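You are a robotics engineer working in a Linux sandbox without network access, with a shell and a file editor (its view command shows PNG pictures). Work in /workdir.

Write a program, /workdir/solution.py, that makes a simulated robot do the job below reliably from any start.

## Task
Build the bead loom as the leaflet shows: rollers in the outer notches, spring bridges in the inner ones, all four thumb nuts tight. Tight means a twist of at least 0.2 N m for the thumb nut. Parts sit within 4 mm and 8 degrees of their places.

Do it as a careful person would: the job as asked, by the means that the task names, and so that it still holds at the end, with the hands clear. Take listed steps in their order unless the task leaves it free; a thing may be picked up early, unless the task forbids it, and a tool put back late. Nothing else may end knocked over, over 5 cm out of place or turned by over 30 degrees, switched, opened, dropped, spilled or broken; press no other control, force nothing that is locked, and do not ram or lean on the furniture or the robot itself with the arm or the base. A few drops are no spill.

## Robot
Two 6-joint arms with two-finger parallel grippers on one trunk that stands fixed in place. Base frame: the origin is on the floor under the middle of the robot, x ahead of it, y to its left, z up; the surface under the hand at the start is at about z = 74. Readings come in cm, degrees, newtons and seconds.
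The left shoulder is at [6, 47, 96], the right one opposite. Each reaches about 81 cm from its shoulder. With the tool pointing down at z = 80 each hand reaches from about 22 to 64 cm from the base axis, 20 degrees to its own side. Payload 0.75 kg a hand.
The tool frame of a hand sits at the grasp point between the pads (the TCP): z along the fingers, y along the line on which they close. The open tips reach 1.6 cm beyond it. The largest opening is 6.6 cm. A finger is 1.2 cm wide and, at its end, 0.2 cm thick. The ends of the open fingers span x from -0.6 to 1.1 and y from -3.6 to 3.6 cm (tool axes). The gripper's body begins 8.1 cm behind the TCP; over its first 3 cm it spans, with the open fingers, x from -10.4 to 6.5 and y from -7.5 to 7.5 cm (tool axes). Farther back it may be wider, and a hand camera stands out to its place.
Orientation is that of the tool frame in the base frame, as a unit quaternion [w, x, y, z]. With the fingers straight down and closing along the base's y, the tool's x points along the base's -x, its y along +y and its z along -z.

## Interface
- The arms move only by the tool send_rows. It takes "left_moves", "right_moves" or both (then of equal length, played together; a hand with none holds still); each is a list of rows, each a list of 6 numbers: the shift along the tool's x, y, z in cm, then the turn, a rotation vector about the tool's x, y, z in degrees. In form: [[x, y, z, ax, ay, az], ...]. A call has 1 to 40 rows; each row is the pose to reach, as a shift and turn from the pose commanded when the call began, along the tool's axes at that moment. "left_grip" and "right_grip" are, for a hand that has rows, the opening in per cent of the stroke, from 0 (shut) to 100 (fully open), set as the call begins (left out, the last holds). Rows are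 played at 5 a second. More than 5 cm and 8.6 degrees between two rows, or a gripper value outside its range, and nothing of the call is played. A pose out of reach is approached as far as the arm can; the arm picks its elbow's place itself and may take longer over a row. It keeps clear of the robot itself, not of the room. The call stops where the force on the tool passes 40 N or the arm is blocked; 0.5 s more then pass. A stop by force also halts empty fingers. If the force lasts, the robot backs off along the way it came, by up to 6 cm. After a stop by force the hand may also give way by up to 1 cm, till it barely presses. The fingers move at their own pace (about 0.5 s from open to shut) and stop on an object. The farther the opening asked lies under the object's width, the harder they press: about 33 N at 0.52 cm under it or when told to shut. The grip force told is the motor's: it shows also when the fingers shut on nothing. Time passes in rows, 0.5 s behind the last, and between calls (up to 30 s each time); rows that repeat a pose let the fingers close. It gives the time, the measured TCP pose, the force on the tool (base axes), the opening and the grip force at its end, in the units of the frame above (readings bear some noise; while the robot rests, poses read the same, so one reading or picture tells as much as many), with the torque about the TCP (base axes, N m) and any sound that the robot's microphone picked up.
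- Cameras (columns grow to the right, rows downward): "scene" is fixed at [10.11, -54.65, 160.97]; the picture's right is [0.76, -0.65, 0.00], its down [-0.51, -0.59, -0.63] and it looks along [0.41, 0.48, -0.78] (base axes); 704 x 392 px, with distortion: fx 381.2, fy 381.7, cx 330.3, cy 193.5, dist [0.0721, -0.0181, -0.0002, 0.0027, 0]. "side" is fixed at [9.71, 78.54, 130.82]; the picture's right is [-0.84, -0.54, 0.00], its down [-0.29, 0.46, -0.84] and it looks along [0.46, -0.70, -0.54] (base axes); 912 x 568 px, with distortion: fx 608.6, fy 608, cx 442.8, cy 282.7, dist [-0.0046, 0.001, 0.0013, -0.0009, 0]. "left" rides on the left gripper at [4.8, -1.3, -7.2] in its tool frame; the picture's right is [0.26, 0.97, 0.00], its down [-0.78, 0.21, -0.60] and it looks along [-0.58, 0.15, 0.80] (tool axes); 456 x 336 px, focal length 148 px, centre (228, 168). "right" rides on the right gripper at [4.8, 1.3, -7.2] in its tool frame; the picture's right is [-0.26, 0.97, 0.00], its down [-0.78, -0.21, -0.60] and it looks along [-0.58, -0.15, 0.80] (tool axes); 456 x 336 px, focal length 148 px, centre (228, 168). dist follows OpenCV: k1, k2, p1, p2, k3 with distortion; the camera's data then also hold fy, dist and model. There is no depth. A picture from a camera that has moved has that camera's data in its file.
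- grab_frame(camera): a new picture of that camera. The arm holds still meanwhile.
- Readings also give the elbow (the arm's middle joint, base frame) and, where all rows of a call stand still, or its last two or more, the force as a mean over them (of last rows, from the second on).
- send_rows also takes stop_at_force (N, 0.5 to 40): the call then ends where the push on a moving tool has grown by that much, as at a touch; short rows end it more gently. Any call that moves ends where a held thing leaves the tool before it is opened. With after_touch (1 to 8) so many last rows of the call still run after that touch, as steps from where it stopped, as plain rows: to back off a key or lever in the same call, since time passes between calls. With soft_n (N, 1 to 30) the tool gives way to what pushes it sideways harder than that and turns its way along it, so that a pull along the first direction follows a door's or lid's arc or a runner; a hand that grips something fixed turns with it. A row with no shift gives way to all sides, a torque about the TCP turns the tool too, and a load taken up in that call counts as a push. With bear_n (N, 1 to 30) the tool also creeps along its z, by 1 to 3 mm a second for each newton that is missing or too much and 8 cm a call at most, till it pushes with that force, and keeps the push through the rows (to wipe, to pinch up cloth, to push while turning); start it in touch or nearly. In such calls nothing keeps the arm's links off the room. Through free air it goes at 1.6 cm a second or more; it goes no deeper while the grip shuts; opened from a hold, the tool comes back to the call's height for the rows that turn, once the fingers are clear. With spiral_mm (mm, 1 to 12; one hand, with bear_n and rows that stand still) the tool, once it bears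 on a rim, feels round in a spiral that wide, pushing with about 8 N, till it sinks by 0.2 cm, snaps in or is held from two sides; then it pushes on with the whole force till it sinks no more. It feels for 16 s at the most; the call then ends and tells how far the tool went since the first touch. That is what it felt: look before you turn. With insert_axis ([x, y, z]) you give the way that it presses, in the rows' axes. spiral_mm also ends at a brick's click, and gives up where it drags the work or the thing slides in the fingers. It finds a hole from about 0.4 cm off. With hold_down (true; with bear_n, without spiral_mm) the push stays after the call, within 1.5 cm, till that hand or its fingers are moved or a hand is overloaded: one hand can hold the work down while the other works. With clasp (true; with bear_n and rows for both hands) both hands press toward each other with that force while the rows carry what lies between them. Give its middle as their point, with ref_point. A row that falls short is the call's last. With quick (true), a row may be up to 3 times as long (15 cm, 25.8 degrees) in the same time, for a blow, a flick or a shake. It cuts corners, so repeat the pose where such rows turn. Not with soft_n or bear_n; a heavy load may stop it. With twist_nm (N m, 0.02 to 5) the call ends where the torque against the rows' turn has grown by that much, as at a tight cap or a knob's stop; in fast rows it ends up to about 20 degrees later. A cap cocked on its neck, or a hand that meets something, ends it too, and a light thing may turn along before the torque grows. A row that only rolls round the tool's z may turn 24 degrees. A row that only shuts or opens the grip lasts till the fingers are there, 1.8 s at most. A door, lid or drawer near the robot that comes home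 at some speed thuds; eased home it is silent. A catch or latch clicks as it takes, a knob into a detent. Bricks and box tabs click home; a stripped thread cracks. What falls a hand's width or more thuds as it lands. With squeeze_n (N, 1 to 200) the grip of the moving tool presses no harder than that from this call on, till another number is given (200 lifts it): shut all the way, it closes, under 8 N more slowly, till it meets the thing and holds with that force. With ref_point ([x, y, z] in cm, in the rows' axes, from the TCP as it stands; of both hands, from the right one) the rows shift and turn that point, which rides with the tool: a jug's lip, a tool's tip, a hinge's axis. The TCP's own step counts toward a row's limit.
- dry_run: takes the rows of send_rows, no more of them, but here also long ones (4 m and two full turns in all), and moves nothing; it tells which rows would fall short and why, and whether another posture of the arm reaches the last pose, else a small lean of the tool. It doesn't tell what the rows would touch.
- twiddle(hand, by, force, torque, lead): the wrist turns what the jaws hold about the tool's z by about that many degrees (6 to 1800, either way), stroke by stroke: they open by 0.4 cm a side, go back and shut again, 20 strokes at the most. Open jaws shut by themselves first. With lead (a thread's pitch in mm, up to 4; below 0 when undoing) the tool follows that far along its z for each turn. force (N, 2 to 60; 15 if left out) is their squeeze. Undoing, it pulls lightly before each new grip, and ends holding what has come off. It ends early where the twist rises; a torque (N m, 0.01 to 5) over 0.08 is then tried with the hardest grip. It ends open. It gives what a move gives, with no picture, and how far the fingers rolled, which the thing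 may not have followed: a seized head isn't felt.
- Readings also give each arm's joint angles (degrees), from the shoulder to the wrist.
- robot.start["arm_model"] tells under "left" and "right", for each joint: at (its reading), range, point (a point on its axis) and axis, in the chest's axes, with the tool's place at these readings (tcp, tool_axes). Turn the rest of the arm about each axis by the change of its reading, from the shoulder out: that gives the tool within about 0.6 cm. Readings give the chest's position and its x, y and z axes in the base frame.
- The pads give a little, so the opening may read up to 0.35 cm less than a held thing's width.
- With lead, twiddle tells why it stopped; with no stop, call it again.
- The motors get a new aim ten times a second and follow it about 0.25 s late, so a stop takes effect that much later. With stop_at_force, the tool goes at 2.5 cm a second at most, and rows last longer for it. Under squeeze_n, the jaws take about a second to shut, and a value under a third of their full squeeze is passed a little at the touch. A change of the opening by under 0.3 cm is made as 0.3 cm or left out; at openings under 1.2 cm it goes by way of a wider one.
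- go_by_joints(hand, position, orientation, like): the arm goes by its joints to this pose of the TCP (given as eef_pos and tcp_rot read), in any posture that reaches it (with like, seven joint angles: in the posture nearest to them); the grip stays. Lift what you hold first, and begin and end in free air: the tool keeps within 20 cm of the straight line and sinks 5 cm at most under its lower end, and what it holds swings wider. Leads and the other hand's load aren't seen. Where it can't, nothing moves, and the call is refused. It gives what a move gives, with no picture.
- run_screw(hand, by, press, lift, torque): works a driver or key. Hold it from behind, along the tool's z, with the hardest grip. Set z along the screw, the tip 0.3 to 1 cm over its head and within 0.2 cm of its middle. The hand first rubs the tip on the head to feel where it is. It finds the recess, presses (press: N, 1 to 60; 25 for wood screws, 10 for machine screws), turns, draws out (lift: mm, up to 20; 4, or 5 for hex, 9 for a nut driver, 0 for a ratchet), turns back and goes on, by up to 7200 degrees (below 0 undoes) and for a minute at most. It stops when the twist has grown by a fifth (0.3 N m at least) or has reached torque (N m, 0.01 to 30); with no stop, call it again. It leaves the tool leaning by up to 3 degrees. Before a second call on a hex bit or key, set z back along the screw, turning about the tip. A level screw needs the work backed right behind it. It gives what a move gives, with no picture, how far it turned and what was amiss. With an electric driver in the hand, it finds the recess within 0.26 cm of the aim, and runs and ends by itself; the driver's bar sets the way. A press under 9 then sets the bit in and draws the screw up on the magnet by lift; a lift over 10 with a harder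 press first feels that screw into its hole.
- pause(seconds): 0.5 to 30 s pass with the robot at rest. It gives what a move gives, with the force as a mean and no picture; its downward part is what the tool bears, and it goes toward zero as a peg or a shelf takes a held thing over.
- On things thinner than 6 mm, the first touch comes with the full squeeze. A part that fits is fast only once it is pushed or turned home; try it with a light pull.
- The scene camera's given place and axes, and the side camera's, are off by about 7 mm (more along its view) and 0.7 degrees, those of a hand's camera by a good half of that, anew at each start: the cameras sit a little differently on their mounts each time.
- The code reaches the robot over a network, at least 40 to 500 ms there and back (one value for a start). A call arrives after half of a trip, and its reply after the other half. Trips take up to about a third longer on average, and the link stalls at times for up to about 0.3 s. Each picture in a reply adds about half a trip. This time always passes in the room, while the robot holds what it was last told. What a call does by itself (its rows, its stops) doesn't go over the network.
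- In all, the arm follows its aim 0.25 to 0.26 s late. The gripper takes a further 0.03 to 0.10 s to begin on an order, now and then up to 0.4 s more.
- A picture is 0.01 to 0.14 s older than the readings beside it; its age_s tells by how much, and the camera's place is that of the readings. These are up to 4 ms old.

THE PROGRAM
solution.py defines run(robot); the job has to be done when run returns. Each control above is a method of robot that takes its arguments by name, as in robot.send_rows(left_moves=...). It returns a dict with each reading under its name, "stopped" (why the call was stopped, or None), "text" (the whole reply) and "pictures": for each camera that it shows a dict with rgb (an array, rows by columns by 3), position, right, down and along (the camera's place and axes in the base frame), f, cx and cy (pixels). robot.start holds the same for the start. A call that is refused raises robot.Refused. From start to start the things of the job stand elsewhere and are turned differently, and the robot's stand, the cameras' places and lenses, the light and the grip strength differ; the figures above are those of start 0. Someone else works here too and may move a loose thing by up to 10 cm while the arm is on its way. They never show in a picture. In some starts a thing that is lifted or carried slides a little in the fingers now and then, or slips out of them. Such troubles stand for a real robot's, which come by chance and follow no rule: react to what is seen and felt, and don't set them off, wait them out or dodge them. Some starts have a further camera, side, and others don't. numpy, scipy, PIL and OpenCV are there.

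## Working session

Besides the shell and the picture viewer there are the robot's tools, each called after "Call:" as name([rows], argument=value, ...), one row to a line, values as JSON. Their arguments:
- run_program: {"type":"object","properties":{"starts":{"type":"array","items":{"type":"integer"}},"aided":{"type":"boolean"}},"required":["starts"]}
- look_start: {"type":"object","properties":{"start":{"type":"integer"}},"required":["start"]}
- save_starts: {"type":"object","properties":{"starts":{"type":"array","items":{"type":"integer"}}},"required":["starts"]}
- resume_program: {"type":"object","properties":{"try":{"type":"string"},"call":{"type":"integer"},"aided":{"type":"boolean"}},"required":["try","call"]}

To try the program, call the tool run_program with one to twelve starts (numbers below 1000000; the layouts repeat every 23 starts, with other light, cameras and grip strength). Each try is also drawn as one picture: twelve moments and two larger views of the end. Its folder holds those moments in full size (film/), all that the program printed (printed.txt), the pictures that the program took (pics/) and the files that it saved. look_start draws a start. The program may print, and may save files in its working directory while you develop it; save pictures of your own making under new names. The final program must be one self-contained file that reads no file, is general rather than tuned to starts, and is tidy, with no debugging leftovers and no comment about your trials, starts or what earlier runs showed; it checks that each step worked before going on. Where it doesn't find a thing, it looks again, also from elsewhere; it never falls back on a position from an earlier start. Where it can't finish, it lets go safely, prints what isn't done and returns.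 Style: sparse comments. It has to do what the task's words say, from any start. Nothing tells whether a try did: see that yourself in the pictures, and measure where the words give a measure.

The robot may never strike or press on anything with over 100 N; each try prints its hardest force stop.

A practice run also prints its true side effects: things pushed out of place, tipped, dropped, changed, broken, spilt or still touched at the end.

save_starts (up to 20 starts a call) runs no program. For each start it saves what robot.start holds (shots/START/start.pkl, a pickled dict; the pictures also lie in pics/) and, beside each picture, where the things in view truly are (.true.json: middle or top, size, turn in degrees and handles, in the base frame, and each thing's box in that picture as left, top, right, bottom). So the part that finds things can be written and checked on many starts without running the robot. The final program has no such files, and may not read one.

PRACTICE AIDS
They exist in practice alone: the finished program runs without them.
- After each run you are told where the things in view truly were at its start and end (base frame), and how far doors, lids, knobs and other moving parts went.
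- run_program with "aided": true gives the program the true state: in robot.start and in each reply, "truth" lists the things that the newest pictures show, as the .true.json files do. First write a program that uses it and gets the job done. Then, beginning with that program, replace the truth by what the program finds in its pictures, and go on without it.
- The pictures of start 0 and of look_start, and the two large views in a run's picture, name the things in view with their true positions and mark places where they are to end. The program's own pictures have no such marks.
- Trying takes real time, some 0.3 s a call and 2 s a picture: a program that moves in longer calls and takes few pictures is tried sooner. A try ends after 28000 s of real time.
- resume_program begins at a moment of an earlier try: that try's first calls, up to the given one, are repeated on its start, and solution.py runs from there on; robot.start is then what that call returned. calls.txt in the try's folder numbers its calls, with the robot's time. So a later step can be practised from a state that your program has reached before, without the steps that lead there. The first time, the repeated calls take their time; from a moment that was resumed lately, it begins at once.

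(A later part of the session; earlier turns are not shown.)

```bash
cd /workdir && cat src/k_seat.py src/l_nut.py src/m_run.py; cat exp/dev.py
```

```text
    # ---- seating a part

    def misfit(self, part, local):
        """Shift and turn of a part from a place on the base, in the base's axes."""
        return offset(local, inv(self.scene.base.T) @ part.pose(), part.shape.middle)

    def insert(self, arm, seat, local):
        """Lowers the held part into its seat, hurdle by hurdle; where it catches, it backs up and tries anew."""
        part, kind = arm.held, seat.kind
        hurdles, rest, planned = seat.hurdles, seat.rest, part.T
        middle, (sx, sy, _) = apply(local, part.shape.middle), np.sign(seat.T[:3, 3])
        foot = apply(inv(local), seat.T[:3, 3])

        def at(height, turn=0, shift=0 * Z):
            return self.scene.base.T @ screw(local, np.r_[shift + height * Z, -sx * sy * turn * Z], middle) @ inv(part.T)

        def height():
            return self.misfit(part, local)[2]

        def look(trust=0.12):
            self.look(arm, trust)
            slide, swing = gap(inv(planned), inv(part.T))
            if swing > 25 or slide > 0.8 and crowding(self.scene, at(0), arm.read('opening'), part, at(0) @ part.T) > 99:
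                raise Trouble(f'the {kind} has shifted in the fingers')

        def hover(over, turn, shift):
            look()
            arm.settle(at(over, turn, shift), 0.07, apply(part.T, foot), 4)

        def push(level, turn, shift):
            for depth in (0.5, 0.85):
                self.move(arm, at(max(level - depth, 0.15 - 0.6 * depth), turn, shift), pace=0.25, free=False)
                if height() < level - 0.3:
                    return True
            return False

        def pass_hurdle(level, turn, attempt):
            entry = level == hurdles[0][0]
            shift = 0.08 * sy * Y * (turn != 0) + 0.12 * heading(130 * attempt) * (attempt > 1)
            if entry or attempt:
                self.move(arm, at(level + 0.45, turn, shift), pace=0.5)
                hover(level + 0.35, turn, shift)
            else:
                self.move(arm, at(level + 0.3, turn, shift), pace=1.0, free=False, hold=0)
            if push(level, turn, shift):
                return True
            if entry and sy:
                arm.stay(2, bear_n=6, spiral_mm=4, insert_axis=(-arm.tool()[2, :3]).tolist())
            else:
                goal = max(level - 0.55, -0.15)
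                self.move(arm, *[at(goal, turn + t, r * heading(a)) for a, r, t in WIGGLE], at(goal, turn), free=False)
            look()
            return height() < level - 0.27

        self.travel(arm, arm.within_reach(at(hurdles[0][0] + 1.6)))
        look()
        for _ in range(3):
            for level, turn in hurdles:
                if height() > level - 0.27 and not any(pass_hurdle(level, turn, attempt) for attempt in range(4)):
                    raise Trouble(f'the {kind} does not go into its seat')
            self.move(arm, at(rest - 0.15), pace=0.25, free=False)
            look()
            error = self.misfit(part, local)
            if error[2] < rest + 0.25 and (np.hypot(*error[3:5]) < 4 or kind in ('roller', 'nut')):
                break
            self.move(arm, shifted(arm.tool(), 0.6 * Z), pace=0.5)
            look(0.04)
        else:
            raise Trouble(f'the {kind} does not sit down')
        self.release(arm)
        part.on, part.T, seat.part = self.scene.base, shifted(local, rest * Z), part
        arm.rise(3)
        self.travel(arm, arm.within_reach(shifted(arm.tool(), 2 * Z)), OPEN)
        self.check_seat(seat, [self.look(arm)])

    def seen_pose(self, part, views):
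        """Where the views show a seated part, as it should lie or caught higher, and the share of it that is there."""
        others, middle = [b for b in self.scene.bodies() if b is not part], apply(part.T, part.shape.middle)
        guesses = [(lift, 0, 0) for lift in (0, 0.45, 0.85, 1.35)] + [(0.45, 5 * s, 0) for s in SIGNS if part.kind != 'nut']
        guesses += [(0.55, 0, s * turn) for s in SIGNS for turn in (10, 22, 40, 70) if part.kind in ('bar', 'cheek')]
        results = []
        for lift, lean, turn in guesses:
            body = Body(part.kind, screw(part.T, np.r_[lift * Z, lean * part.T[:3, 1] + turn * Z], middle), part.on)
            prior = (body.T, [0.12, 0.12, 0.08 + 0.1 * lift, 1.5 + 2 * bool(turn), 1.5 + 2 * bool(turn), 3 + 3 * bool(turn)],
                     np.eye(3))
            adjust(views, [body], {body: prior}, [3 + 3 * bool(turn), 3, 2], others, play=0)
            found, length = np.sum([v.support(body, others) for v in views], 0)
            there, visible = np.sum([v.fill(body, others) for v in views], 0)
            share = (there + 0.3 * 0.05) / (visible + 0.05)
            results.append((found + (0.3 * share - 0.65 - 0.12 * (lift > 0)) * length, body.T, share))
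        return max(results, key=lambda r: r[0])[1:]

    def check_seat(self, seat, views, least=0.12):
        """Counts a part as loose again unless it sits in its seat."""
        part = seat.part
        T, share = self.seen_pose(part, views)
        if share < least:
            seat.part = None
            self.scene.parts.remove(part)
        elif offset(part.T, T, part.shape.middle)[2] > 0.3 and not seat.threaded:
            seat.part, part.on, part.T = None, None, self.scene.base.T @ T

    # ---- tightening a nut

    def tighten(self, seat):
        """Runs a nut down stroke by stroke, then twists it home in small steps."""
        nut, stud = seat.part, seat.T[:3, 3] * [1, 1, 0]
        arm = self.owner(seat)

        def over(height):
            T = pose(apply(self.scene.base.T, stud + (NUT_GRIP + height + TIP[2]) * Z), downward(0))
            return T @ pose(R=rot(Z * (-STROKE / 2 - arm.joints(arm.wanted(T))[5]))) @ pose(-0.08 * X)

        def regrip():
            self.look(arm)
            arm.settle(over(0), 0.12, TIP[2] * Z)
            arm.grip(0)
            if not 2.1 < arm.read('opening') < 2.8:
                raise Trouble('the fingers did not close on the nut')

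        def let_go(wind_back):
            arm.grip(NUT_OPENING)
            arm.roll(wind_back, 24)

        def twist_home():
            regrip()
            twists = []
            while len(twists) < 8 and max(twists, default=0) < friction + 0.32:
                arm.roll(3, 3, hold=3)
                twists.append(arm.twist())
            let_go(-3 * len(twists))
            return max(twists) - friction

        self.park(self.other(arm))
        self.travel(arm, arm.within_reach(over(2.8)), NUT_OPENING + 0.4)
        self.look(arm)
        arm.settle(over(1.5), 0.12, TIP[2] * Z)
        idle, seat.threaded = [], True
        for _ in range(9):
            regrip()
            reply = arm.roll(STROKE, 14, PITCH * STROKE / 360, twist_nm=0.15)
            if reply['stopped']:
                break
            idle.append(arm.twist())
            nut.T = shifted(nut.T, max(-PITCH * STROKE / 360, NUT_Z - nut.T[2, 3]) * Z)
            let_go(-STROKE)
        friction = max(np.median(idle), 0) if idle else 0.05
        let_go(-STROKE / 2 - arm.joints(arm.reading())[5])
        twist = twist_home()
        for _ in range(3):
            if twist < 0.27:
                twist = max(twist, twist_home())
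        arm.rise(3)
        nut.T = shifted(nut.T, (NUT_Z - nut.T[2, 3]) * Z)
        T, share = self.seen_pose(nut, [self.look(arm)])
        down = share > 0.12 and T[2, 3] < NUT_Z + 0.35
        seat.threaded, seat.tight = down or twist > 0.12, down and twist > 0.21
        if not seat.tight:
            raise Trouble('the nut is not tight on its bar')

    # ---- the whole job

    def next_seat(self):
        return next((s for s in self.seats if not s.part or s.kind == 'nut' and not s.tight), None)

    def uncovered(self, seat):
        """Whether no part of a later step lies on this seat's part."""
        later = {'cheek': ('roller', 'bridge', 'bar'), 'roller': ('bar',), 'bridge': ('bar',), 'bar': ('nut',), 'nut': ()}
        return not any(s.part and s.kind in later[seat.kind] and np.hypot(*(s.T - seat.T)[:2, 3]) < 6 for s in self.seats)

    def review(self):
        """Surveys the table anew, checks the parts that could still be taken out, and seeks lost ones on their seats."""
        self.survey()
        scene, kind = self.scene, self.next_seat().kind
        for seat in self.seats:
            views = nearest_views(scene.views, apply(scene.base.T, seat.T[:3, 3]), 3)
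            if seat.part and self.uncovered(seat) and not seat.tight:
                self.check_seat(seat, views)
            elif seat in self.open_seats(kind) and scene.lacks(kind):
                seat.part = Body(kind, shifted(seat.T, seat.rest * Z), scene.base)
                scene.parts.append(seat.part)
                self.check_seat(seat, views, 0.5)

    def free_hand(self, arm, blindly):
        """Puts down what a hand holds, and lifts the hand clear."""
        part = arm.held
        if part and blindly:
            arm.rise(TABLE - part.centre()[2], pace=0.5, free=False, stop_at_force=12)
            self.release(arm)
        elif part:
            arm.rise(np.clip(SAFE + 3 - part.centre()[2], 0, 10))
            self.check_grip(arm)
            place = best_plan(self.scene, arm, part, self.spare_places(arm, part), [])[2]
            self.set_down(arm, place.T if place else arm.origin)
        elif arm.read('opening') < OPEN - 0.5:
            arm.grip(max(arm.read('opening') + 0.8, 2.5))
        if arm.tool()[2, 3] < SAFE + 1:
            arm.rise(SAFE + 2 - arm.tool()[2, 3])

    def free_hands(self):
        for arm in sorted(self.arms, key=lambda a: bool(a.held)):
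            for blindly in (False, False, True, True):
                try:
                    self.free_hand(arm, blindly)
                    self.park(arm)
                    break
                except Trouble as trouble:
                    print('Again:', trouble)

    def step(self, seat):
        if not self.base_is_placed() and self.base_moves < 7:
            self.move_base()
        elif seat.part:
            self.tighten(seat)
        else:
            self.fit_part(seat.kind)

    def build(self):
        """Works through the seats in the leaflet's order; after a setback it frees the hands and looks again."""
        setbacks, lost = collections.Counter(), True
        for _ in range(90):
            seat = self.next_seat()
            if not seat or setbacks[seat.kind] > 7:
                break
            try:
                if lost:
                    self.review()
                    lost = False
                else:
                    self.step(seat)
            except (Trouble, ValueError) as trouble:
                print('Again:', trouble)
                setbacks[seat.kind] += 1
                lost = True
                self.free_hands()

    def report(self):
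        missing = collections.Counter(s.kind for s in self.seats if not s.part)
        left = [f'{n} {kind}(s) not in place' for kind, n in missing.items()]
        loose = sum(s.kind == 'nut' and not s.tight for s in self.seats)
        left += [f'{loose} nut(s) not tight'] * (loose > 0)
        return 'Not done: ' + ', '.join(left) if left else 'The loom is built and all four nuts are tight.'


def run(robot):
    job = Job(robot)
    try:
        job.build()
    finally:
        job.free_hands()
        print(job.report())


# ======== development logging
import pickle, sys, time, traceback
np.set_printoptions(precision=2,suppress=True,linewidth=250)
LOG=[];DEV={'n':0,'truth':[],'tr':[],'tw':[]};OUT=open('dev.txt','w')
NAMES={'loom base':'base','loom cheek':'cheek','warp roller':'roller','spring bridge':'bridge','clamp bar':'bar','thumb nut':'nut'}
CAP=2900
class Cap(Exception): pass
def say(*a): print('[%d %.0fs]'%(DEV['n'],DEV['job'].link.state['clock']),*a,file=OUT,flush=True)
def snap(job,view):
    if job.scene is None: return None
    return [(b.kind,b.pose(view).copy(),'held' if isinstance(b.on,Chain) else 'seat' if b.on else '') for b in job.scene.bodies()]
def true_seat(job,part):
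    T=DEV['truth'];b=[t for t in T if t['name']=='loom base'];c=[t for t in T if NAMES.get(t['name'])==part.kind]
    if not b or not c: return None
    B=pose([*b[0]['centre'][:2],TABLE],rot(Z*b[0]['yaw']));B=B@pose(R=rot(Z*(180*(B[:3,0]@job.scene.base.T[:3,0]<0))));want=apply(inv(job.scene.base.T),part.centre())
    t=min(c,key=lambda t:np.linalg.norm(apply(inv(B),t['centre'])-want));return apply(inv(B),t['centre'])-want,(t['yaw']-b[0]['yaw']+45)%90-45,t['tilt']
def _wrap(cls,name):
    def deco(f):
        old=getattr(cls,name);setattr(cls,name,lambda s,*a,**k:f(old,s,*a,**k))
    return deco
@_wrap(Link,'call')
def _(old,s,control,**k):
    if s.state['clock']>CAP: raise Cap
    r=old(s,control,**k);DEV['n']+=1;DEV['last']=r
    if control=='grab_frame': DEV['truth']=r.get('truth') or []
    extra=' / '.join(l for l in r['text'].split('\n') if not l.startswith(('left','right','chest','clock')))
    if control!='grab_frame' and (r['stopped'] or control!='send_rows' or 'bear_n' in k or 'sound' in extra): say('  >',control,{a:b for a,b in k.items() if 'moves' not in a and 'axis' not in a},'|',extra)
    return r
@_wrap(Worker,'__init__')
def _(old,s,robot): DEV['job']=s;old(s,robot)
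@_wrap(Worker,'picture')
def _(old,s,arm):
    v=old(s,arm);r=DEV['last'];p=dict(r['pictures'][arm.name]);data=cv2.imencode('.png',p['rgb'])[1].tobytes();fn='pics%d.bin'%(len(LOG)//110)
    with open(fn,'ab') as f: p['rgb']=(fn,f.tell(),len(data));f.write(data)
    v.entry=dict(n=DEV['n'],cam=arm.name,pic=p,truth=pickle.dumps(r.get('truth')),state={k:x for k,x in s.link.state.items() if k not in('pictures','truth','text')});LOG.append(v.entry);return v
def keep(job,v): v.entry.update(tool=v.tool.copy(),mount=v.arm.mount,slack=v.arm.slack.copy(),bodies=snap(job,v))
@_wrap(Worker,'survey')
def _(old,s,*a):
    old(s,*a)
    for v in s.scene.views:
        if 'tool' not in v.entry: keep(s,v);v.entry['survey']=1
    say('survey',len(s.scene.parts),'base',s.base_state(),'stretch %.1f'%s.base_stretch(s.base_state()),'front',s.scene.front,[t['centre'][:2]+[t['yaw']] for t in DEV['truth'] if 'base' in t['name']],*[a.slack[:6].round(1) for a in s.arms])
@_wrap(Worker,'look')
def _(old,s,arm,*a,**k):
    v=old(s,arm,*a,**k);keep(s,v);DEV['view']=v;return v
@_wrap(Scene,'update')
def _(old,s,v):
    T=s.base.T;ok=old(s,v);f,l=v.support(s.base,s.bodies())
    if not ok or gap(T,s.base.T)[0]>.5 or f<.5*l-10: say('   base',ok,np.round(gap(T,s.base.T),2),'support',round(f),round(l))
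    if not ok: keep(DEV['job'],v)
    return ok
@_wrap(Worker,'inspect')
def _(old,s,arm,part,*a):
    T=part.T;DEV.pop('view',0)
    try: return old(s,arm,part,*a)
    finally:
        if 'view' in DEV: keep(s,DEV['view']);say('inspect',part.kind,part.centre(),'up',part.T[2,:3],'moved',np.round(gap(T,part.T),2),'fix',arm.fix)
_refit=refit_held
def refit_held(part,view,trust):
    T=part.T;_refit(part,view,trust);f=view.support(part,[]);a,b=view.fill(part,[])
    if part.T is not T or f[0]<.5*f[1]: say('  held',offset(T,part.T,part.shape.middle),'support',np.round(f,0),'fill %.2f'%(a/(b+1e-6)),'open',view.opening)
@_wrap(Worker,'take')
def _(old,s,arm,part,g):
    say('take',arm.name,part.kind,'tilt %.0f'%tilt(part.T@g.T),'cost',g.cost,'w',g.width,'q',arm.joints(part.T@g.T).round());old(s,arm,part,g)
@_wrap(Worker,'set_down')
def _(old,s,arm,T): say('set_down',T[:3,3],T[2,:3],'tilt %.0f'%tilt(T@inv(arm.held.T)));old(s,arm,T)
@_wrap(Job,'misfit')
def _(old,s,part,local):
    e=old(s,part,local);arm=part.on
    if isinstance(arm,Chain) and DEV.get('mf')!=DEV['n']: DEV['mf']=DEV['n'];say('    misfit',e,'F',arm.read('wrist_force'))
    return e
@_wrap(Job,'check_seat')
def _(old,s,seat,v,*a):
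    part=seat.part;t=true_seat(s,part);old(s,seat,v,*a)
    if a and part in s.scene.parts: say('ADOPTED',seat.kind,seat.T[:2,3],t)
    if not a and (len(v)==1 or not seat.part): say('SEATED' if seat.part else 'UNSEATED',seat.kind,seat.T[:2,3],'truth',t)
@_wrap(Job,'seen_pose')
def _(old,s,part,views):
    T,sh=old(s,part,views);o=offset(part.T,T,part.shape.middle)
    if len(views)==1 or .05<sh<.5 or o[2]>.25 and sh>.1: say('   seen',part.kind,o,'%.2f'%sh,np.round(views[0].support(part,s.scene.bodies())) if views else '')
    return T,sh
@_wrap(Job,'free_hands')
def _(old,s):
    e=sys.exc_info()[1]
    if e: say('TROUBLE',e if isinstance(e,Trouble) else traceback.format_exc());DEV['tr'].append(str(e)[:40])
    old(s)
@_wrap(Arm,'twist')
def _(old,s): t=old(s);DEV['tw'].append(round(float(t),2));return t
@_wrap(Job,'tighten')
def _(old,s,seat):
    DEV['tw']=[];b=s.base_state()
    try: old(s,seat)
    finally: say('NUT',seat.T[:2,3],seat.tight,DEV['tw'],'base moved',s.base_state()-b,'truth',true_seat(s,seat.part))
@_wrap(Worker,'hand_over')
def _(old,s,arm,place):
    o=s.other(arm);say('HANDOVER',place.T[:3,3],'q',arm.joints(place.T@inv(arm.held.T)).round(),o.joints(place.T@place.grasp.T).round(),'gap %.1f'%hand_gap(inv(arm.held.T),arm.grasp.opening,place.grasp.T,place.grasp.opening));old(s,arm,place)
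@_wrap(Worker,'close_on')
def _(old,s,arm,part,g):
    try: old(s,arm,part,g)
    finally:
        if abs(arm.read('opening')-g.width+.1)>.12: say('  closed at',arm.read('opening'),'for',g.width)
CHECK={}
def checkpoint(J):
    S=J.scene;B=S.bodies()
    CHECK[DEV['n']]=dict(bodies=[(b.kind,b.T,b.on is S.base) for b in B],seats=[(B.index(s.part) if s.part in B else None,s.tight) for s in J.seats],front=S.front,corner=S.corner,leaflet=S.leaflet.T,
        field=zlib.compress(np.clip(S.field*4,-120,120).round().astype(np.int8).tobytes()),shape=S.field.shape,arms=[{k:getattr(a,k) for k in('slack','mount','sag','fix','command','lead','lost')} for a in J.arms])
    CHECK[DEV['n']]=pickle.dumps((CHECK[DEV['n']],{k:v for k,v in J.link.state.items() if k in('arm_model','chest position')}));say('checkpoint')
for _n in('fit_part','tighten','move_base'):
    if hasattr(Job,_n):
        @_wrap(Job,_n)
        def _(old,s,*a):
            if not any(x.held for x in s.arms): checkpoint(s)
            return old(s,*a)
def restore(J):
    c,_=pickle.loads(base64.b85decode(RESUME[1]));DEV['n']=RESUME[0];S=J.scene=Scene.__new__(Scene);B=[Body(k,T) for k,T,_ in c['bodies']];S.base,S.mats,S.parts,S.views=B[0],B[1:3],B[3:],[]
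    for b,(_,_,on) in zip(B,c['bodies']): b.on=S.base if on else None
    for s,(i,t) in zip(J.seats,c['seats']): s.part,s.tight=i and B[i],t
    S.leaflet=Body('leaflet',c['leaflet']);S.front,S.corner,S.field=c['front'],c['corner'],np.frombuffer(zlib.decompress(c['field']),np.int8).reshape(c['shape'])/4
    for a,d in zip(J.arms,c['arms']): vars(a).update(d)
@_wrap(Job,'__init__')
def _(old,s,robot):
    if 'RESUME' in globals():
        for k,v in pickle.loads(base64.b85decode(RESUME[1]))[1].items(): robot.start.setdefault(k,v)
    old(s,robot)
    if 'RESUME' in globals():
        restore(s);s.review=lambda:vars(s).pop('review')
_run=run
def run(robot):
    try: _run(robot)
    except Cap: print('CAP')
    except Exception: traceback.print_exc(file=OUT);print(traceback.format_exc()[-300:])
```

```bash
cd /workdir && cat tools/label2.py tools/train.py tools/off.py tools/sv4.py; ls -la data | head -50
```

```text
"""labels from dev logs of aided runs: believed bodies checked against the truth"""
from off import *
def truth_hyps(t):
    k=KIND[t['name']];S=SHAPES[k];R=rot(Z*(t['yaw']+(90 if k in('roller','bridge') else 0)));tl=t['tilt']
    if k=='roller' or tl<=1: Rs=[R]
    elif k=='nut': Rs=[rot(heading(a)*tl) for a in range(0,360,30)] if tl<179 else [UPSIDE_DOWN]
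    else: Rs=[rot(heading(a+t['yaw'])*tl)@R for a in range(0,360,45)]
    return k,[pose(np.array(t['centre'])-R@S.middle,R) for R in Rs]
def label_view(v,e):
    B=bodies_of(e);st=[s for _,_,s in e['bodies']];tr=[t for t in e['truth'] if t['name'] in KIND];doubt=[];out=B[:3];pri={};q=[]
    tb=[t for t in tr if t['name']=='loom base'];d=np.zeros(3)
    if tb:
        d=(B[0].centre()-tb[0]['centre'])*[1,1,0]
        if np.linalg.norm(d)>1.3 or abs((rotvec(B[0].T)[2]-tb[0]['yaw']+90)%180-90)>3: return None
    left=[t for t in tr if t['name']!='loom base']
    for b,s in zip(B[3:],st[3:]):
        c=[t for t in left if KIND[t['name']]==b.kind];t=min(c,key=lambda t:np.linalg.norm(b.centre()-d-t['centre'])) if c else None
        dist=np.linalg.norm(b.centre()-d-t['centre']) if t else 99
        tl=angle(b.T[:3,2],Z);tl=min(tl,180-tl) if b.kind=='bar' else tl;tt=t and (min(t['tilt'],180-t['tilt']) if b.kind=='bar' else t['tilt'])
        if dist<(.45 if s=='seat' else .9) and (b.kind=='roller' or abs(tl-tt)<8):
            left.remove(t);out.append(b)
            if s!='held':
                if s=='seat': b.T=shifted(b.T,(t['centre']+d-b.centre())*[.6,.6,1])
                pri[b]=(b.T,[.1,.1,.06,1.5,1.5,2.5],np.eye(3))
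        elif dist>2.5 and b.kind=='nut' and len(e['truth'])>=16: out.append(b);q.append(b)
        elif dist>2.5 and not v.inside(*v.project(b.centre()),-30): out.append(b)
    if pri: adjust([v],list(pri),pri,[3,2,2],out,play=0)
    for t in left:
        k,H=truth_hyps(t);res=[]
        for T in sorted(H,key=lambda T:-v.support(Body(k,shifted(T,d)),out)[0])[:2]:
            b=Body(k,shifted(T,d));adjust([v],[b],{b:(b.T,[.2,.2,.1,2,2,2],np.eye(3))},[4,3,2],out,play=0);f,l=v.support(b,out);res.append((f/(l+3),b))
        s,b=max(res,key=lambda r:r[0])
        if s>.6: out.append(b)
        else: doubt.append((np.array(t['centre'])+d,SHAPES[k].radius+.4))
    for b in q:
        f,l=v.support(b,out)
        if f<.55*l: out.remove(b);doubt.append((b.centre(),2.2))
    f,l=v.support(B[0],out)
    if f<.4*l-10: return None
    lab=make_label(v,out,doubt);idx,_=render(v,out);free=(idx<0)&(lab!=10)
    lf=v.prob[CLASS['leaflet']];lab[free&(lf>.1)]=255;lab[free&(lf>.7)]=3
    if sum(b.kind=='nut' for b in out)<4: lab[cv2.dilate((v.prob[CLASS['nut']]>.3).astype(np.uint8),np.ones((5,5))).astype(bool)&(lab!=9)&(lab!=10)]=255
    return lab
def job(d):
    log=load(d);J=job_of(log);ims=[];labs=[];last=None
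    for e in log:
        if not e.get('bodies') or not e.get('truth'): continue
        if e.get('survey') and rng.random()<float(os.environ.get('DROP',.5)): continue
        lab=label_view(view_of(J,e),e)
        if lab is not None: ims.append(e['pic']['rgb']);labs.append(lab)
    np.savez_compressed('/workdir/data/'+os.path.basename(d)+'.npz',rgb=np.array(ims),lab=np.array(labs));print(d,len(log),len(ims),flush=True)
rng=np.random.default_rng(0)
if __name__=='__main__':
    from multiprocessing import Pool
    cv2.setNumThreads(1)
    with Pool(2) as P: P.map(job,sys.argv[1:],1)
# python3 train.py steps lr out [init]
from lib import *
from scipy.linalg.blas import sgemm
from concurrent.futures import ThreadPoolExecutor
cv2.setNumThreads(1);f32=np.float32;NC=len(CLASSES)
def init(rng):
    P=[]
    for i,(k,m,n) in enumerate(LAYERS):
        g=.4 if (k==3 and m==n) else .5 if i>=10 else 1
        P+=[(rng.normal(0,g*np.sqrt(2/(k*k*m)),(k,k,m,n))).astype(f32),np.zeros(n,f32)]
    return P
def fold(x): N,h,w,c=x.shape;return x.reshape(N,h//2,2,w//2,2,c).swapaxes(2,3).reshape(N,h//2,w//2,4*c)
def unfold(x): N,h,w,c=x.shape;return x.reshape(N,h,w,2,2,c//4).swapaxes(2,3).reshape(N,2*h,2*w,c//4)
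def padded(x,d):
    N,h,w,c=x.shape;p=np.zeros((N,h+2*d,w+2*d,c),f32);p[:,d:-d,d:-d]=x;return p
def corr(p,K,d):
    N,H,W,c=p.shape;n=K.shape[-1];F=p.reshape(-1,c);o=d*W+d;M=len(F)-2*o;out=np.empty((len(F),n),f32);B=2048;tmp=np.empty((B,n),f32)
    offs=[i*d*W+j*d for i in range(3) for j in range(3)];K=K.reshape(9,c,n)
    for s in range(0,M,B):
        e=min(M,s+B);acc=out[o+s:o+e];np.matmul(F[s:e],K[0],out=acc);t=tmp[:e-s]
        for k in range(1,9): np.matmul(F[s+offs[k]:e+offs[k]],K[k],out=t);acc+=t
    return out.reshape(N,H,W,n)[:,d:-d,d:-d]
class Net:
    def __init__(s,P): s.P=P
    def conv(s,x,relu,d=1):
        i=s.i;s.i+=2;K,b=s.P[i],s.P[i+1]
        if len(K)==1: p=x;y=(x.reshape(-1,x.shape[-1])@K[0,0]).reshape(*x.shape[:3],-1);y+=b
        else: p=padded(x,d);y=corr(p,K,d)+b
        if relu: np.maximum(y,0,out=y)
        def back(g,need=True):
            if relu: g=g*(y>0)
            G=g.reshape(-1,g.shape[-1]);s.G[i+1]=np.ones(len(G),f32)@G
            if len(K)==1: s.G[i]=(p.reshape(len(G),-1).T@G)[None,None];return (G@K[0,0].T).reshape(p.shape)
            q=padded(g,d);W=p.shape[2];F=p.reshape(-1,p.shape[-1]);Q=q.reshape(len(F),-1);o=d*W+d;M=len(F)-2*o;acc=np.zeros(K.shape,f32)
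            for a in range(0,M,1024):
                e=min(M,a+1024)
                for u in range(3):
                    for v in range(3): k=u*d*W+v*d;acc[u,v]+=F[a+k:e+k].T@Q[o+a:o+e]
            s.G[i]=acc
            if need: return corr(q,np.ascontiguousarray(K[::-1,::-1].swapaxes(2,3)),d)
        return y,back
    def run(s,x,lab=None,wt=None):
        s.i=0;s.G=[None]*len(s.P);sk=[];T=[]
        for l in range(3):
            a,b1=s.conv(fold(x),1);r,b2=s.conv(a,1);x=a+r;sk.append(x);T.append((b1,b2))
        x,bd=s.conv(fold(x),1);mid=[]
        for d in(1,2,4): r,b=s.conv(x,1,d);x=x+r;mid.append(b)
        U=[]
        for k in sk[::-1]:
            y,b1=s.conv(x,0);x=k+np.array([cv2.resize(m,k.shape[2:0:-1]) for m in y]);r,b2=s.conv(x,1);x=x+r;U.append((b1,b2))
        y,bo=s.conv(x,0);N,h,w,_=y.shape;z=np.ascontiguousarray(y.reshape(-1,NC).T);z-=z.max(0);np.exp(z,out=z);z/=z.sum(0)
        if lab is None: return unfold(z.T.reshape(N,h,w,-1))
        L=fold(lab[...,None]).ravel();Wt=fold(wt[...,None]).ravel()*(L<NC);L=np.minimum(L,NC-1);ix=np.arange(len(L));p=z[L,ix];Wt=(Wt/len(L)).astype(f32)
        loss=-(Wt*np.log(p+1e-9)).sum();z[L,ix]-=1;z*=Wt;g=bo(np.ascontiguousarray(z.T).reshape(y.shape));gs=[]
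        for b1,b2 in U[::-1]:
            g=g+b2(g);gs.append(g);k=np.array([.25,.75,.75,.25],f32)
            g=b1(np.array([cv2.sepFilter2D(m,-1,k,k,anchor=(1,1),borderType=cv2.BORDER_REPLICATE)[::2,::2] for m in g]))
        for b in mid[::-1]: g=g+b(g)
        g=unfold(bd(g))
        for l in(2,1,0):
            g=g+gs[l];g=g+T[l][1](g);g=T[l][0](g,l>0) if l==0 else unfold(T[l][0](g))
        return loss,s.G
def prep(rgb):
    x=np.log(rgb+f32(12));g=x.mean(-1,keepdims=True);return (1.5*(g-4.6)+4*(x-g)).astype(f32)
def pack(P,levels=40):
    out=b''
    for K,b in zip(P[::2],P[1::2]):
        sc=np.maximum(np.abs(K).max((0,1,2))/127,K.std((0,1,2))/(levels/5)).astype(np.float16);sc=np.maximum(sc,np.float16(1e-4));out+=sc.tobytes()+b.astype(np.float16).tobytes()+np.clip(np.round(K/sc.astype(f32)),-127,127).astype(np.int8).tobytes()
    c=zlib.compressobj(9,strategy=zlib.Z_HUFFMAN_ONLY);return base64.b85encode(c.compress(out)+c.flush()).decode()
CW,CH=224,160
def sample_one(rng,D):
    R,L=D[rng.choice(len(D),p=PW)];i=rng.integers(len(R));rgb,lab=np.array(R[i]),np.array(L[i])
    if rng.random()<PASTE:
        for _ in range(rng.integers(1,6)):
            j=int(np.clip(i+rng.integers(-8,9),0,len(R)-1));c=rng.integers(5,10);n,cc,st,cen=cv2.connectedComponentsWithStats((L[j]==c).astype(np.uint8))
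            if n<2: continue
            k=1+st[1:,4].argmax();tg=np.argwhere(lab[::4,::4]==4)*4 if rng.random()<.6 else []
            y,x=tg[rng.integers(len(tg))] if len(tg) else (rng.uniform(20,220),rng.uniform(100,356))
            M=cv2.getRotationMatrix2D(tuple(cen[k]),rng.uniform(0,360),rng.uniform(.8,1.6));M[:,2]+=np.array([x,y])-cen[k]
            m=cv2.warpAffine((cc==k).astype(f32),M,(456,336))*((lab!=10)&(lab!=255));rgb=(rgb*(1-m[...,None])+m[...,None]*cv2.warpAffine(np.array(R[j]),M,(456,336))).astype(np.uint8);lab[m>.5]=c
    r=rng.random();pts=np.argwhere(lab[::3,::3]==rng.integers(5,10))*3 if r<.6 else []
    c=pts[rng.integers(len(pts))][::-1]+rng.uniform(-1,1,2)*[80,55] if len(pts) else np.array([rng.uniform(90,366),rng.uniform(60,270) if r>.85 else rng.uniform(60,160)])
    c=np.clip(c,[90,60],[366,276]);plain=rng.random()<.4
    if plain: M=np.array([[1.,0,0],[0,1,0]]);c=np.clip(c,[CW/2,CH/2],[456-CW/2,336-CH/2]).round()
    else: M=cv2.getRotationMatrix2D(tuple(map(float,c)),rng.normal(0,12) if rng.random()<.7 else rng.uniform(0,360),np.exp(rng.uniform(-.25,.35)))
    M[:,2]+=np.array([CW/2,CH/2])-c
    im=cv2.warpAffine(rgb,M,(CW,CH),flags=cv2.INTER_CUBIC,borderMode=cv2.BORDER_REPLICATE).astype(f32);lb=cv2.warpAffine(lab,M,(CW,CH),flags=cv2.INTER_NEAREST,borderValue=255)
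    if rng.random()<.5: im,lb=im[:,::-1],lb[:,::-1]
    if rng.random()<.4: im=cv2.GaussianBlur(im,(0,0),rng.uniform(.4,1.1))
    g=im.mean(2,keepdims=True);im=np.maximum(g+(im-g)*f32(np.exp(rng.normal(0,.13))),0)
    t=rng.normal(0,.05);im=255*(im/255)**f32(np.exp(rng.normal(0,.1)))*(np.exp(rng.normal(0,.2)+rng.normal(0,.025,3)+[t,0,-t])).astype(f32)
    if rng.random()<.3: im=im*np.exp(cv2.resize(rng.normal(0,.15,(4,5)).astype(f32),(CW,CH),interpolation=cv2.INTER_CUBIC))[...,None]
    if rng.random()<.5: im=im+rng.standard_normal(im.shape,f32)*f32(rng.uniform(0,5))
    lb=np.ascontiguousarray(lb);part=((lb>=5)&(lb<=9)).astype(np.uint8);k=np.ones((5,5));edge=(cv2.dilate(lb,k)!=cv2.erode(lb,k))&(cv2.dilate(lb,k)<255)
    return prep(np.clip(im,0,255)),lb,(1+3*cv2.dilate(part,np.ones((9,9)))+2*edge).astype(f32)
def load_data(files):
    D=[]
    for f in files:
        c=f[:-4]
        if not os.path.exists(c+'_r.npy') or os.path.getmtime(c+'_r.npy')<os.path.getmtime(f): d=np.load(f);np.save(c+'_r.npy',d['rgb']);np.save(c+'_l.npy',d['lab'])
        D.append((np.load(c+'_r.npy',mmap_mode='r'),np.load(c+'_l.npy',mmap_mode='r')))
    return D
def iou(P,D,n=20):
    C=np.zeros((NC,NC))
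    for R,L in D:
        for i in range(0,len(R),max(1,len(R)//n)):
            p=Net(P).run(prep(np.pad(R[i],[(0,0),(0,8),(0,0)],'edge'))[None])[0,:,:456].argmax(-1);m=L[i]<NC;C+=np.bincount(L[i][m].astype(int)*NC+p[m],minlength=NC*NC).reshape(NC,NC)
    return np.diag(C)/(C.sum(0)+C.sum(1)-np.diag(C)+1)
if __name__=='__main__':
    steps,lr,out=int(sys.argv[1]),float(sys.argv[2]),sys.argv[3];rng=np.random.default_rng();P=pickle.load(open(sys.argv[4],'rb')) if len(sys.argv)>4 else init(rng)
    fs=sorted(glob.glob('/workdir/data/*.npz'));val=[f for f in fs if any(v in f for v in os.environ.get('VAL','006_start20').split(','))];D=load_data([f for f in fs if f not in val]);V=load_data(val)
    PW=np.array([len(r) for r,_ in D],float)**.5;PW/=PW.sum();PASTE=float(os.environ.get('PASTE',.3));NT=int(os.environ.get('NT',2))
    m=[np.zeros_like(p) for p in P];v=[np.zeros_like(p) for p in P];rngs=rng.spawn(NT);pool=ThreadPoolExecutor(NT);t0=time.time();run=0
    def work(r):
        S=[sample_one(r,D) for _ in range(6//NT)];return Net(P).run(*[np.array(a) for a in zip(*S)])
    for t in range(1,steps+1):
        res=list(pool.map(work,rngs));G=[sum(g)/NT for g in zip(*[r[1] for r in res])];run+=sum(r[0] for r in res)/NT
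        nrm=np.sqrt(sum((g*g).sum() for g in G));avg=nrm if t==1 else .98*avg+.02*min(nrm,3*avg);k=f32(min(1,1.5*avg/nrm));a=lr*min(1,t/150)*min(1,(1-t/steps)/.6+.01)
        for p,g,mm,vv in zip(P,G,m,v):
            g=g*k;mm+=.1*(g-mm);vv+=.01*(g*g-vv);p-=f32(a)*(mm/f32(1-.9**t)/(np.sqrt(vv/f32(1-.99**t))+1e-8)+(.03*p if p.ndim>1 else 0))
        if t%1000==0 or t==steps or t==20:
            print(t,'%.0fs loss %.3f'%(time.time()-t0,run/(t%1000 or 1000)),iou(P,V) if V else '',flush=True);run=0;pickle.dump(P,open(out,'wb'))
    open(out+'.txt','w').write(pack(P))
"""offline job from a run's log"""
import os; os.environ.setdefault('OPENBLAS_NUM_THREADS','1')
from lib import *
exec(compile(''.join(open(f).read() for f in sorted(glob.glob('/workdir/src/[h-y]_*.py'))),'h-y','exec'))
WEIGHTS=open(os.environ.get('NET','/workdir/nets/net.txt')).read()
class Pic(dict):
    def __getitem__(s,k):
        x=dict.__getitem__(s,k)
        if k!='rgb': return x
        with open(s.d+'/'+x[0],'rb') as f: f.seek(x[1]);return cv2.imdecode(np.frombuffer(f.read(x[2]),np.uint8),1)
def load(d):
    log=pickle.load(open(d+'/log.pkl','rb'))
    for e in log:
        if isinstance(e.get('truth'),bytes): e['truth']=pickle.loads(e['truth'])
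        if isinstance(e['pic']['rgb'],tuple): e['pic']=Pic(e['pic']);e['pic'].d=d
        elif isinstance(e['pic']['rgb'],bytes): e['pic']['rgb']=cv2.imdecode(np.frombuffer(e['pic']['rgb'],np.uint8),1)
    return log
class Fake:
    def __init__(s,st): s.start=st
def job_of(log,i=0):
    return Job(Fake(log[i]['state']))
def view_of(J,e,fitted=True):
    arm=J.arms[e['cam']=='right'];J.link.state=dict(e['state'])
    if 'mount' in e: arm.mount,arm.slack=e['mount'],e['slack']
    v=View(e['pic'],arm,arm.reading(),arm.read('opening'),J.segment(e['pic']['rgb']));v.e=e
    if fitted and 'tool' in e: v.tool=e['tool']
    return v
def bodies_of(e): return [Body(k,T) for k,T,_ in e['bodies']]
def scene_of(J,es):
    """the logged scene of these survey entries"""
    S=Scene.__new__(Scene);S.views=[view_of(J,e) for e in es];B=bodies_of(es[-1]);S.base,S.mats,S.parts=B[0],B[1:3],B[3:]
    for b,(k,T,st) in zip(B,es[-1]['bodies']):
        if st=='seat':
            b.on,b.T=S.base,inv(S.base.T)@T;min([s for s in J.seats if s.kind==k],key=lambda s:gap(s.T,b.T)[0]).part=b
    S.map_clutter();J.scene=S;return S
"""sv4.py run n1,n2.. [scale] : overlay of logged bodies"""
from off import *
log=load('../runs/'+sys.argv[1]);J=job_of(log);ims=[];s=int(sys.argv[3]) if len(sys.argv)>3 else 2
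crop=[int(a) for a in sys.argv[4].split(',')] if len(sys.argv)>4 else [0,0,456,336]
for n in map(int,sys.argv[2].split(',')):
    e=min(log,key=lambda e:abs(e['n']-n));v=view_of(J,e);cut=lambda im:im[crop[1]*s:crop[3]*s,crop[0]*s:crop[2]*s]
    mode=os.environ.get('M','o')
    if 'r' in mode: ims.append(cut(overlay(v,[],s,.7)))
    if 'o' in mode: ims.append(cut(overlay(v,bodies_of(e) if e.get('bodies') else [],s,.7)))
    if 'n' in mode: ims.append(cut(cv2.resize(show_label(e['pic']['rgb'],v.prob.argmax(0)),None,fx=s,fy=s,interpolation=0)))
save('a',mosaic(ims,int(os.environ.get('C',2))))
total 747448
drwxr-xr-x  2 agent agent     4096 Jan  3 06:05 .
drwxr-xr-x 13 agent agent     4096 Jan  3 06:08 ..
-rw-r--r--  1 agent agent 16760419 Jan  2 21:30 005_start2.npz
-rw-r--r--  1 agent agent  7967360 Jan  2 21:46 005_start2_l.npy
-rw-r--r--  1 agent agent 23901824 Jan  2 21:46 005_start2_r.npy
-rw-r--r--  1 agent agent 16375766 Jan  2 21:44 005_start4.npz
-rw-r--r--  1 agent agent  8273792 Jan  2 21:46 005_start4_l.npy
-rw-r--r--  1 agent agent 24821120 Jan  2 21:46 005_start4_r.npy
-rw-r--r--  1 agent agent 16353338 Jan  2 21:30 005_start6.npz
-rw-r--r--  1 agent agent  8120576 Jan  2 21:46 005_start6_l.npy
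-rw-r--r--  1 agent agent 24361472 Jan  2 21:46 005_start6_r.npy
-rw-r--r--  1 agent agent 17078276 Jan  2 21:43 006_start0.npz
-rw-r--r--  1 agent agent  8120576 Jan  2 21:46 006_start0_l.npy
-rw-r--r--  1 agent agent 24361472 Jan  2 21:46 006_start0_r.npy
-rw-r--r--  1 agent agent 18205403 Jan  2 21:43 006_start11.npz
-rw-r--r--  1 agent agent  8120576 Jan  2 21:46 006_start11_l.npy
-rw-r--r--  1 agent agent 24361472 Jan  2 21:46 006_start11_r.npy
-rw-r--r--  1 agent agent 16044279 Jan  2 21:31 006_start12.npz
-rw-r--r--  1 agent agent  8273792 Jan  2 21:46 006_start12_l.npy
-rw-r--r--  1 agent agent 24821120 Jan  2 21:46 006_start12_r.npy
-rw-r--r--  1 agent agent 17999188 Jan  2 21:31 006_start13.npz
-rw-r--r--  1 agent agent  8273792 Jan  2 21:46 006_start13_l.npy
-rw-r--r--  1 agent agent 24821120 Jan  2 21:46 006_start13_r.npy
-rw-r--r--  1 agent agent 18116039 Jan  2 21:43 006_start18.npz
-rw-r--r--  1 agent agent  8120576 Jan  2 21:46 006_start18_l.npy
-rw-r--r--  1 agent agent 24361472 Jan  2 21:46 006_start18_r.npy
-rw-r--r--  1 agent agent 17939280 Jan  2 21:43 006_start20.npz
-rw-r--r--  1 agent agent  8273792 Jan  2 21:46 006_start20_l.npy
-rw-r--r--  1 agent agent 24821120 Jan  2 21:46 006_start20_r.npy
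-rw-r--r--  1 agent agent 15710856 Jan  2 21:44 006_start22.npz
-rw-r--r--  1 agent agent  8273792 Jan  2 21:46 006_start22_l.npy
-rw-r--r--  1 agent agent 24821120 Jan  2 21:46 006_start22_r.npy
-rw-r--r--  1 agent agent 16889257 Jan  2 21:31 006_start3.npz
-rw-r--r--  1 agent agent  8273792 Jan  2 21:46 006_start3_l.npy
-rw-r--r--  1 agent agent 24821120 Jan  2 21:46 006_start3_r.npy
-rw-r--r--  1 agent agent 15936899 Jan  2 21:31 006_start7.npz
-rw-r--r--  1 agent agent  7814144 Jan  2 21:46 006_start7_l.npy
-rw-r--r--  1 agent agent 23442176 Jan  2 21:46 006_start7_r.npy
-rw-r--r--  1 agent agent 17033107 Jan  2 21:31 006_start8.npz
-rw-r--r--  1 agent agent  8273792 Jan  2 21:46 006_start8_l.npy
-rw-r--r--  1 agent agent 24821120 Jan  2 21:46 006_start8_r.npy
-rw-r--r--  1 agent agent 21910016 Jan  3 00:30 012_start1_l.npy
-rw-r--r--  1 agent agent 23595392 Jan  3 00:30 012_start21_l.npy
-rw-r--r--  1 agent agent 35888910 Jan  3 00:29 012_start4.npz
-rw-r--r--  1 agent agent 18232832 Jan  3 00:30 012_start4_l.npy
-rw-r--r--  1 agent agent 20531072 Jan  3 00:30 012_start9_l.npy
```

```bash
cd /workdir && for s in 56 57; do echo == $s; grep -E "NUT|TROUBLE|UNSEATED|ADOPTED|HANDOVER|set_down|base False|survey" runs/016_start$s/dev.txt | cut -c1-260; done
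```

```text
== 56
[44 78s] survey 16 base [42.83  5.87 87.47] stretch 60.1 front 21.0 [[42.8, 5.6, -93.0]] [ 0.5  0.2 -0.  -0.1  0.9  1.7] [ 0.5  0.4 -0.5 -0.2 -1.4 -0.1]
[103 210s] survey 16 base [37.36  2.08 90.37] stretch 54.3 front 20.0 [[37.2, 1.8, -90.0]] [ 0.7  0.2 -0.1 -0.2  1.   1.8] [ 0.5  0.4 -0.6 -0.3 -1.3  0. ]
[193 387s] HANDOVER [42. -6. 91.] q [ -46.  -43.   72.  -81.   39. -138.] [ 37. -56.  74.  31.  56.  30.] gap 0.3
[629 1076s] NUT [-10.   -4.8] True [0.05, 0.06, 0.02, 0.03, -0.0, 0.02, 0.06, 0.06, 0.11, 0.2, 0.28, 0.31, 0.34, 0.28] base moved [-1.47 -0.55 -6.45] truth (array([0.03, 9.69, 0.63]), 15.0, 0)
[642 1095s]    base False [0. 0.] support 2 59
[642 1095s] NUT [-10.    4.8] False [0.02] base moved [ 0.17 -0.09  0.28] truth (array([-0.01, -0.17, -0.01]), -40.0, 0)
[642 1095s] TROUBLE the base is not where it was
[688 1178s] survey 16 base [ 33.36 -47.61 118.06] stretch 38.3 front 20.0 [[33.1, -48.1, 118.0]] [ 0.4  0.8 -0.4 -0.4  1.   1.9] [ 0.8  0.8 -0.9 -0.2 -1.   0.6]
[757 1290s] NUT [-10.    4.8] False [0.02, 0.04, 0.01, 0.02, -0.01, 0.05, 0.04, 0.03, 0.07, 0.08, 0.01, 0.03, 0.05, 0.08, 0.02, 0.04, 0.07, -0.03, 0.02, 0.03, -0.01, -0.01, 0.05, 0.03, 0.03, -0.0, 0.01, 0.01, -0.01, 0.01, -0.01, 0.0] base moved [0.6  1.08 1.49
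[757 1290s] TROUBLE the nut is not tight on its bar
[802 1371s] survey 16 base [ 33.62 -46.75 119.31] stretch 38.5 front 20.0 [[33.4, -47.1, 119.0]] [ 0.2  0.9 -0.6 -0.3  1.1  1.8] [ 0.7  0.5 -0.6 -0.2 -1.   0.4]
[871 1484s] NUT [-10.    4.8] False [0.01, 0.04, 0.02, 0.0, 0.02, 0.02, -0.01, 0.06, 0.04, 0.04, 0.02, 0.02, 0.11, 0.03, -0.01, 0.03, 0.05, 0.06, 0.1, 0.09, 0.11, 0.09, 0.06, 0.08, 0.01, -0.02, 0.06, 0.05, 0.11, -0.02, 0.06, -0.02] base moved [0.41 0.75 0.59] 
[871 1484s] TROUBLE the nut is not tight on its bar
[916 1564s] survey 16 base [ 33.76 -46.02 119.43] stretch 38.6 front 20.0 [[33.6, -46.4, 119.0]] [ 0.2  0.9 -0.5 -0.2  1.   1.8] [ 0.6  0.5 -0.8 -0.2 -0.7  0.5]
[1009 1729s] NUT [-10.    4.8] True [0.03, 0.1, 0.06, -0.03, 0.25, 0.18, 0.13, 0.16, 0.03, 0.16, 0.2, 0.27, 0.21, 0.16, 0.18, 0.1, 0.08, 0.13, 0.18, 0.28, 0.23, 0.18, 0.14, 0.15, 0.06, 0.1, 0.22, 0.26, 0.21, 0.22, 0.18, 0.14, 0.11, 0.08, 0.06, 0.21] base moved
[1098 1873s] NUT [10.  -4.8] True [0.06, 0.01, 0.05, 0.01, 0.06, 0.12, 0.18, 0.2, 0.23, 0.26, 0.3, 0.28, 0.27, 0.12, 0.11, 0.04, 0.12, 0.19, 0.25, 0.23, 0.23, 0.16, 0.13, 0.06, 0.08, 0.18, 0.21, 0.27, 0.36] base moved [-0.63 -0.17 -0.77] truth (array([-0.02,  
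[1126 1906s] NUT [10.   4.8] True [0.24, 0.17, 0.14, 0.11, 0.15, 0.19, 0.31, 0.38] base moved [ 0.21  0.04 -0.78] truth (array([ 0.02, -9.35,  0.63]), 8.0, 3)
== 57
[44 74s] survey 15 base [54.05  8.84 83.54] stretch 69.5 front 26.0 [[53.2, 10.1, 85.0]] [ 0.3  0.2 -0.6 -4.6 -3.9 -3.1] [-0.6  0.3 -0.3 -1.8  0.7  2.9]
[103 208s] survey 15 base [34.28  5.19 89.87] stretch 54.5 front 26.0 [[33.6, 5.9, 91.0]] [ 0.5 -0.2 -0.2 -4.6 -3.8 -3.2] [-0.3  0.3 -0.2 -2.   0.4  3. ]
[242 440s] TROUBLE no loose roller is in sight
[285 513s] survey 16 base [34.23  5.02 89.81] stretch 54.3 front 25.0 [[33.6, 5.9, 91.0]] [ 0.1 -0.  -0.4 -4.5 -4.  -3.3] [-0.5  0.4 -0.1 -1.8  0.5  2.9]
[375 652s] TROUBLE the bar has slipped out
[419 728s] survey 16 base [34.39  4.88 89.66] stretch 54.3 front 26.0 [[33.6, 5.9, 91.0]] [ 0.1  0.2 -0.8 -4.5 -3.8 -3.3] [-0.6  0.   0.2 -2.   0.3  3.1]
[586 1001s]    base False [0. 0.] support 16 120
[586 1001s] TROUBLE the base is not where it was
[587 1003s] set_down [56.  33.5 74.8] [0. 0. 1.] tilt 31
[637 1088s] survey 16 base [32.21 -9.14 60.48] stretch 57.4 front 25.0 [[31.7, -8.5, 61.0]] [ 0.5  0.  -0.3 -4.5 -4.  -2.9] [-0.3  0.5 -0.4 -2.   0.5  3.1]
[764 1306s] NUT [-10.   -4.8] True [0.03, 0.04, 0.02, 0.05, 0.03, 0.07, 0.06, 0.08, 0.08, 0.13, 0.18, 0.29, 0.25, 0.22, 0.16, 0.09, 0.06, 0.07, 0.16, 0.24, 0.23, 0.25, 0.15, 0.1, 0.07, 0.02, 0.11, 0.13, 0.19, 0.27, 0.16, 0.12, 0.12, 0.07, 0.07, 0.13, 0.29, 0.2
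[779 1329s] NUT [-10.    4.8] False [0.04] base moved [  0.17   0.16 -10.23] truth (array([-0.15, -9.31, -0.41]), -4.0, 4)
[779 1329s] TROUBLE the fingers did not close on the nut
[825 1406s] survey 16 base [28.12 -5.91 71.59] stretch 54.8 front 25.0 [[27.5, -5.1, 72.0]] [ 0.5  0.2 -0.9 -4.6 -3.5 -3.2] [-0.4  0.  -0.1 -2.1  0.4  3.1]
[884 1518s] survey 16 base [33.35 -4.87 88.09] stretch 54.0 front 26.0 [[32.6, -4.1, 89.0]] [ 0.7  0.4 -0.8 -4.6 -3.8 -2.8] [-0.4  0.1 -0.2 -2.1  0.4  3.2]
[895 1551s]    base False [0. 0.] support 5 83
[895 1551s] NUT [-10.    4.8] False [0.07] base moved [-0.02 -0.05 -0.05] truth (array([-0.04, -9.57, -0.42]), -3.0, 0)
[895 1551s] TROUBLE the base is not where it was
[941 1628s] survey 16 base [ 29.24  -4.01 106.16] stretch 48.3 front 25.0 [[28.6, -3.3, 107.0]] [ 0.4  0.2 -0.9 -4.5 -3.6 -3.1] [-0.3  0.3 -0.4 -2.1  0.5  3.2]
[985 1717s] NUT [-10.    4.8] False [-0.05, 0.03, 0.02, 0.04, 0.14] base moved [-0.55  0.11 -0.69] truth (array([ 0.13, -9.4 ,  0.43]), -3.0, 3)
[985 1717s] TROUBLE the fingers did not close on the nut
[1031 1794s] survey 16 base [ 27.81  -4.74 106.96] stretch 48.1 front 25.0 [[27.2, -4.0, 108.0]] [ 0.3  0.2 -0.9 -4.5 -3.6 -3.2] [-0.3  0.2 -0.3 -2.1  0.5  3.1]
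[1090 1911s] survey 16 base [33.4  -4.9  89.27] stretch 53.9 front 26.0 [[32.7, -4.1, 90.0]] [ 0.5  0.3 -1.  -4.6 -3.4 -3.1] [-0.4  0.3 -0.5 -2.1  0.5  3.1]
[1141 1990s] NUT [-10.    4.8] True [0.08, 0.05, 0.1, 0.21, 0.27, 0.22, 0.22, 0.21, 0.08, 0.02, 0.08, 0.23, 0.26, 0.29, 0.29, 0.31, 0.08, 0.07, -0.02, 0.09, 0.23, 0.32, 0.36, 0.34] base moved [-0.05 -0.11 -0.38] truth (array([-0.1 , -9.5 ,  0.03]), -3.0, 0)
[1155 2016s]    base False [0. 0.] support 13 94
[1155 2016s] TROUBLE the base is not where it was
[1156 2019s] set_down [51.5 30.5 74.8] [0. 0. 1.] tilt 22
[1206 2101s] survey 16 base [31.9  -5.41 94.39] stretch 52.6 front 25.0 [[31.3, -4.8, 95.0]] [ 0.5 -0.7  0.3 -4.5 -4.2 -3.2] [-0.3  0.2 -0.1 -2.   0.2  3.1]
[1227 2159s] TROUBLE the nut has shifted in the fingers
[1228 2161s] set_down [50.5 26.  74.8] [0. 0. 1.] tilt 23
[1278 2244s] survey 16 base [30.55 -6.03 98.96] stretch 51.6 front 25.0 [[30.0, -5.4, 100.0]] [ 0.3 -0.6 -0.2 -4.4 -3.9 -3.5] [-0.3  0.3 -0.4 -2.   0.4  3.1]
[1278 2244s] UNSEATED nut [10.   4.8] truth (array([ 0.07, -0.08,  0.  ]), 28.0, 0)
[1319 2334s] TROUBLE no loose nut is in sight
[1364 2408s] survey 16 base [29.96 -4.95 99.55] stretch 50.3 front 26.0 [[29.4, -4.3, 100.0]] [ 0.3 -0.3 -0.7 -4.2 -3.4 -3.5] [-0.1  0.2 -0.3 -2.1  0.3  3.2]
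[1423 2518s] survey 15 base [34.45 -4.04 89.93] stretch 53.8 front 26.0 [[33.8, -3.3, 91.0]] [ 0.3 -0.5 -0.3 -4.4 -3.8 -3.5] [-0.3  0.5 -0.5 -2.1  0.5  3.1]
[1423 2518s] TROUBLE no loose nut is in sight
```

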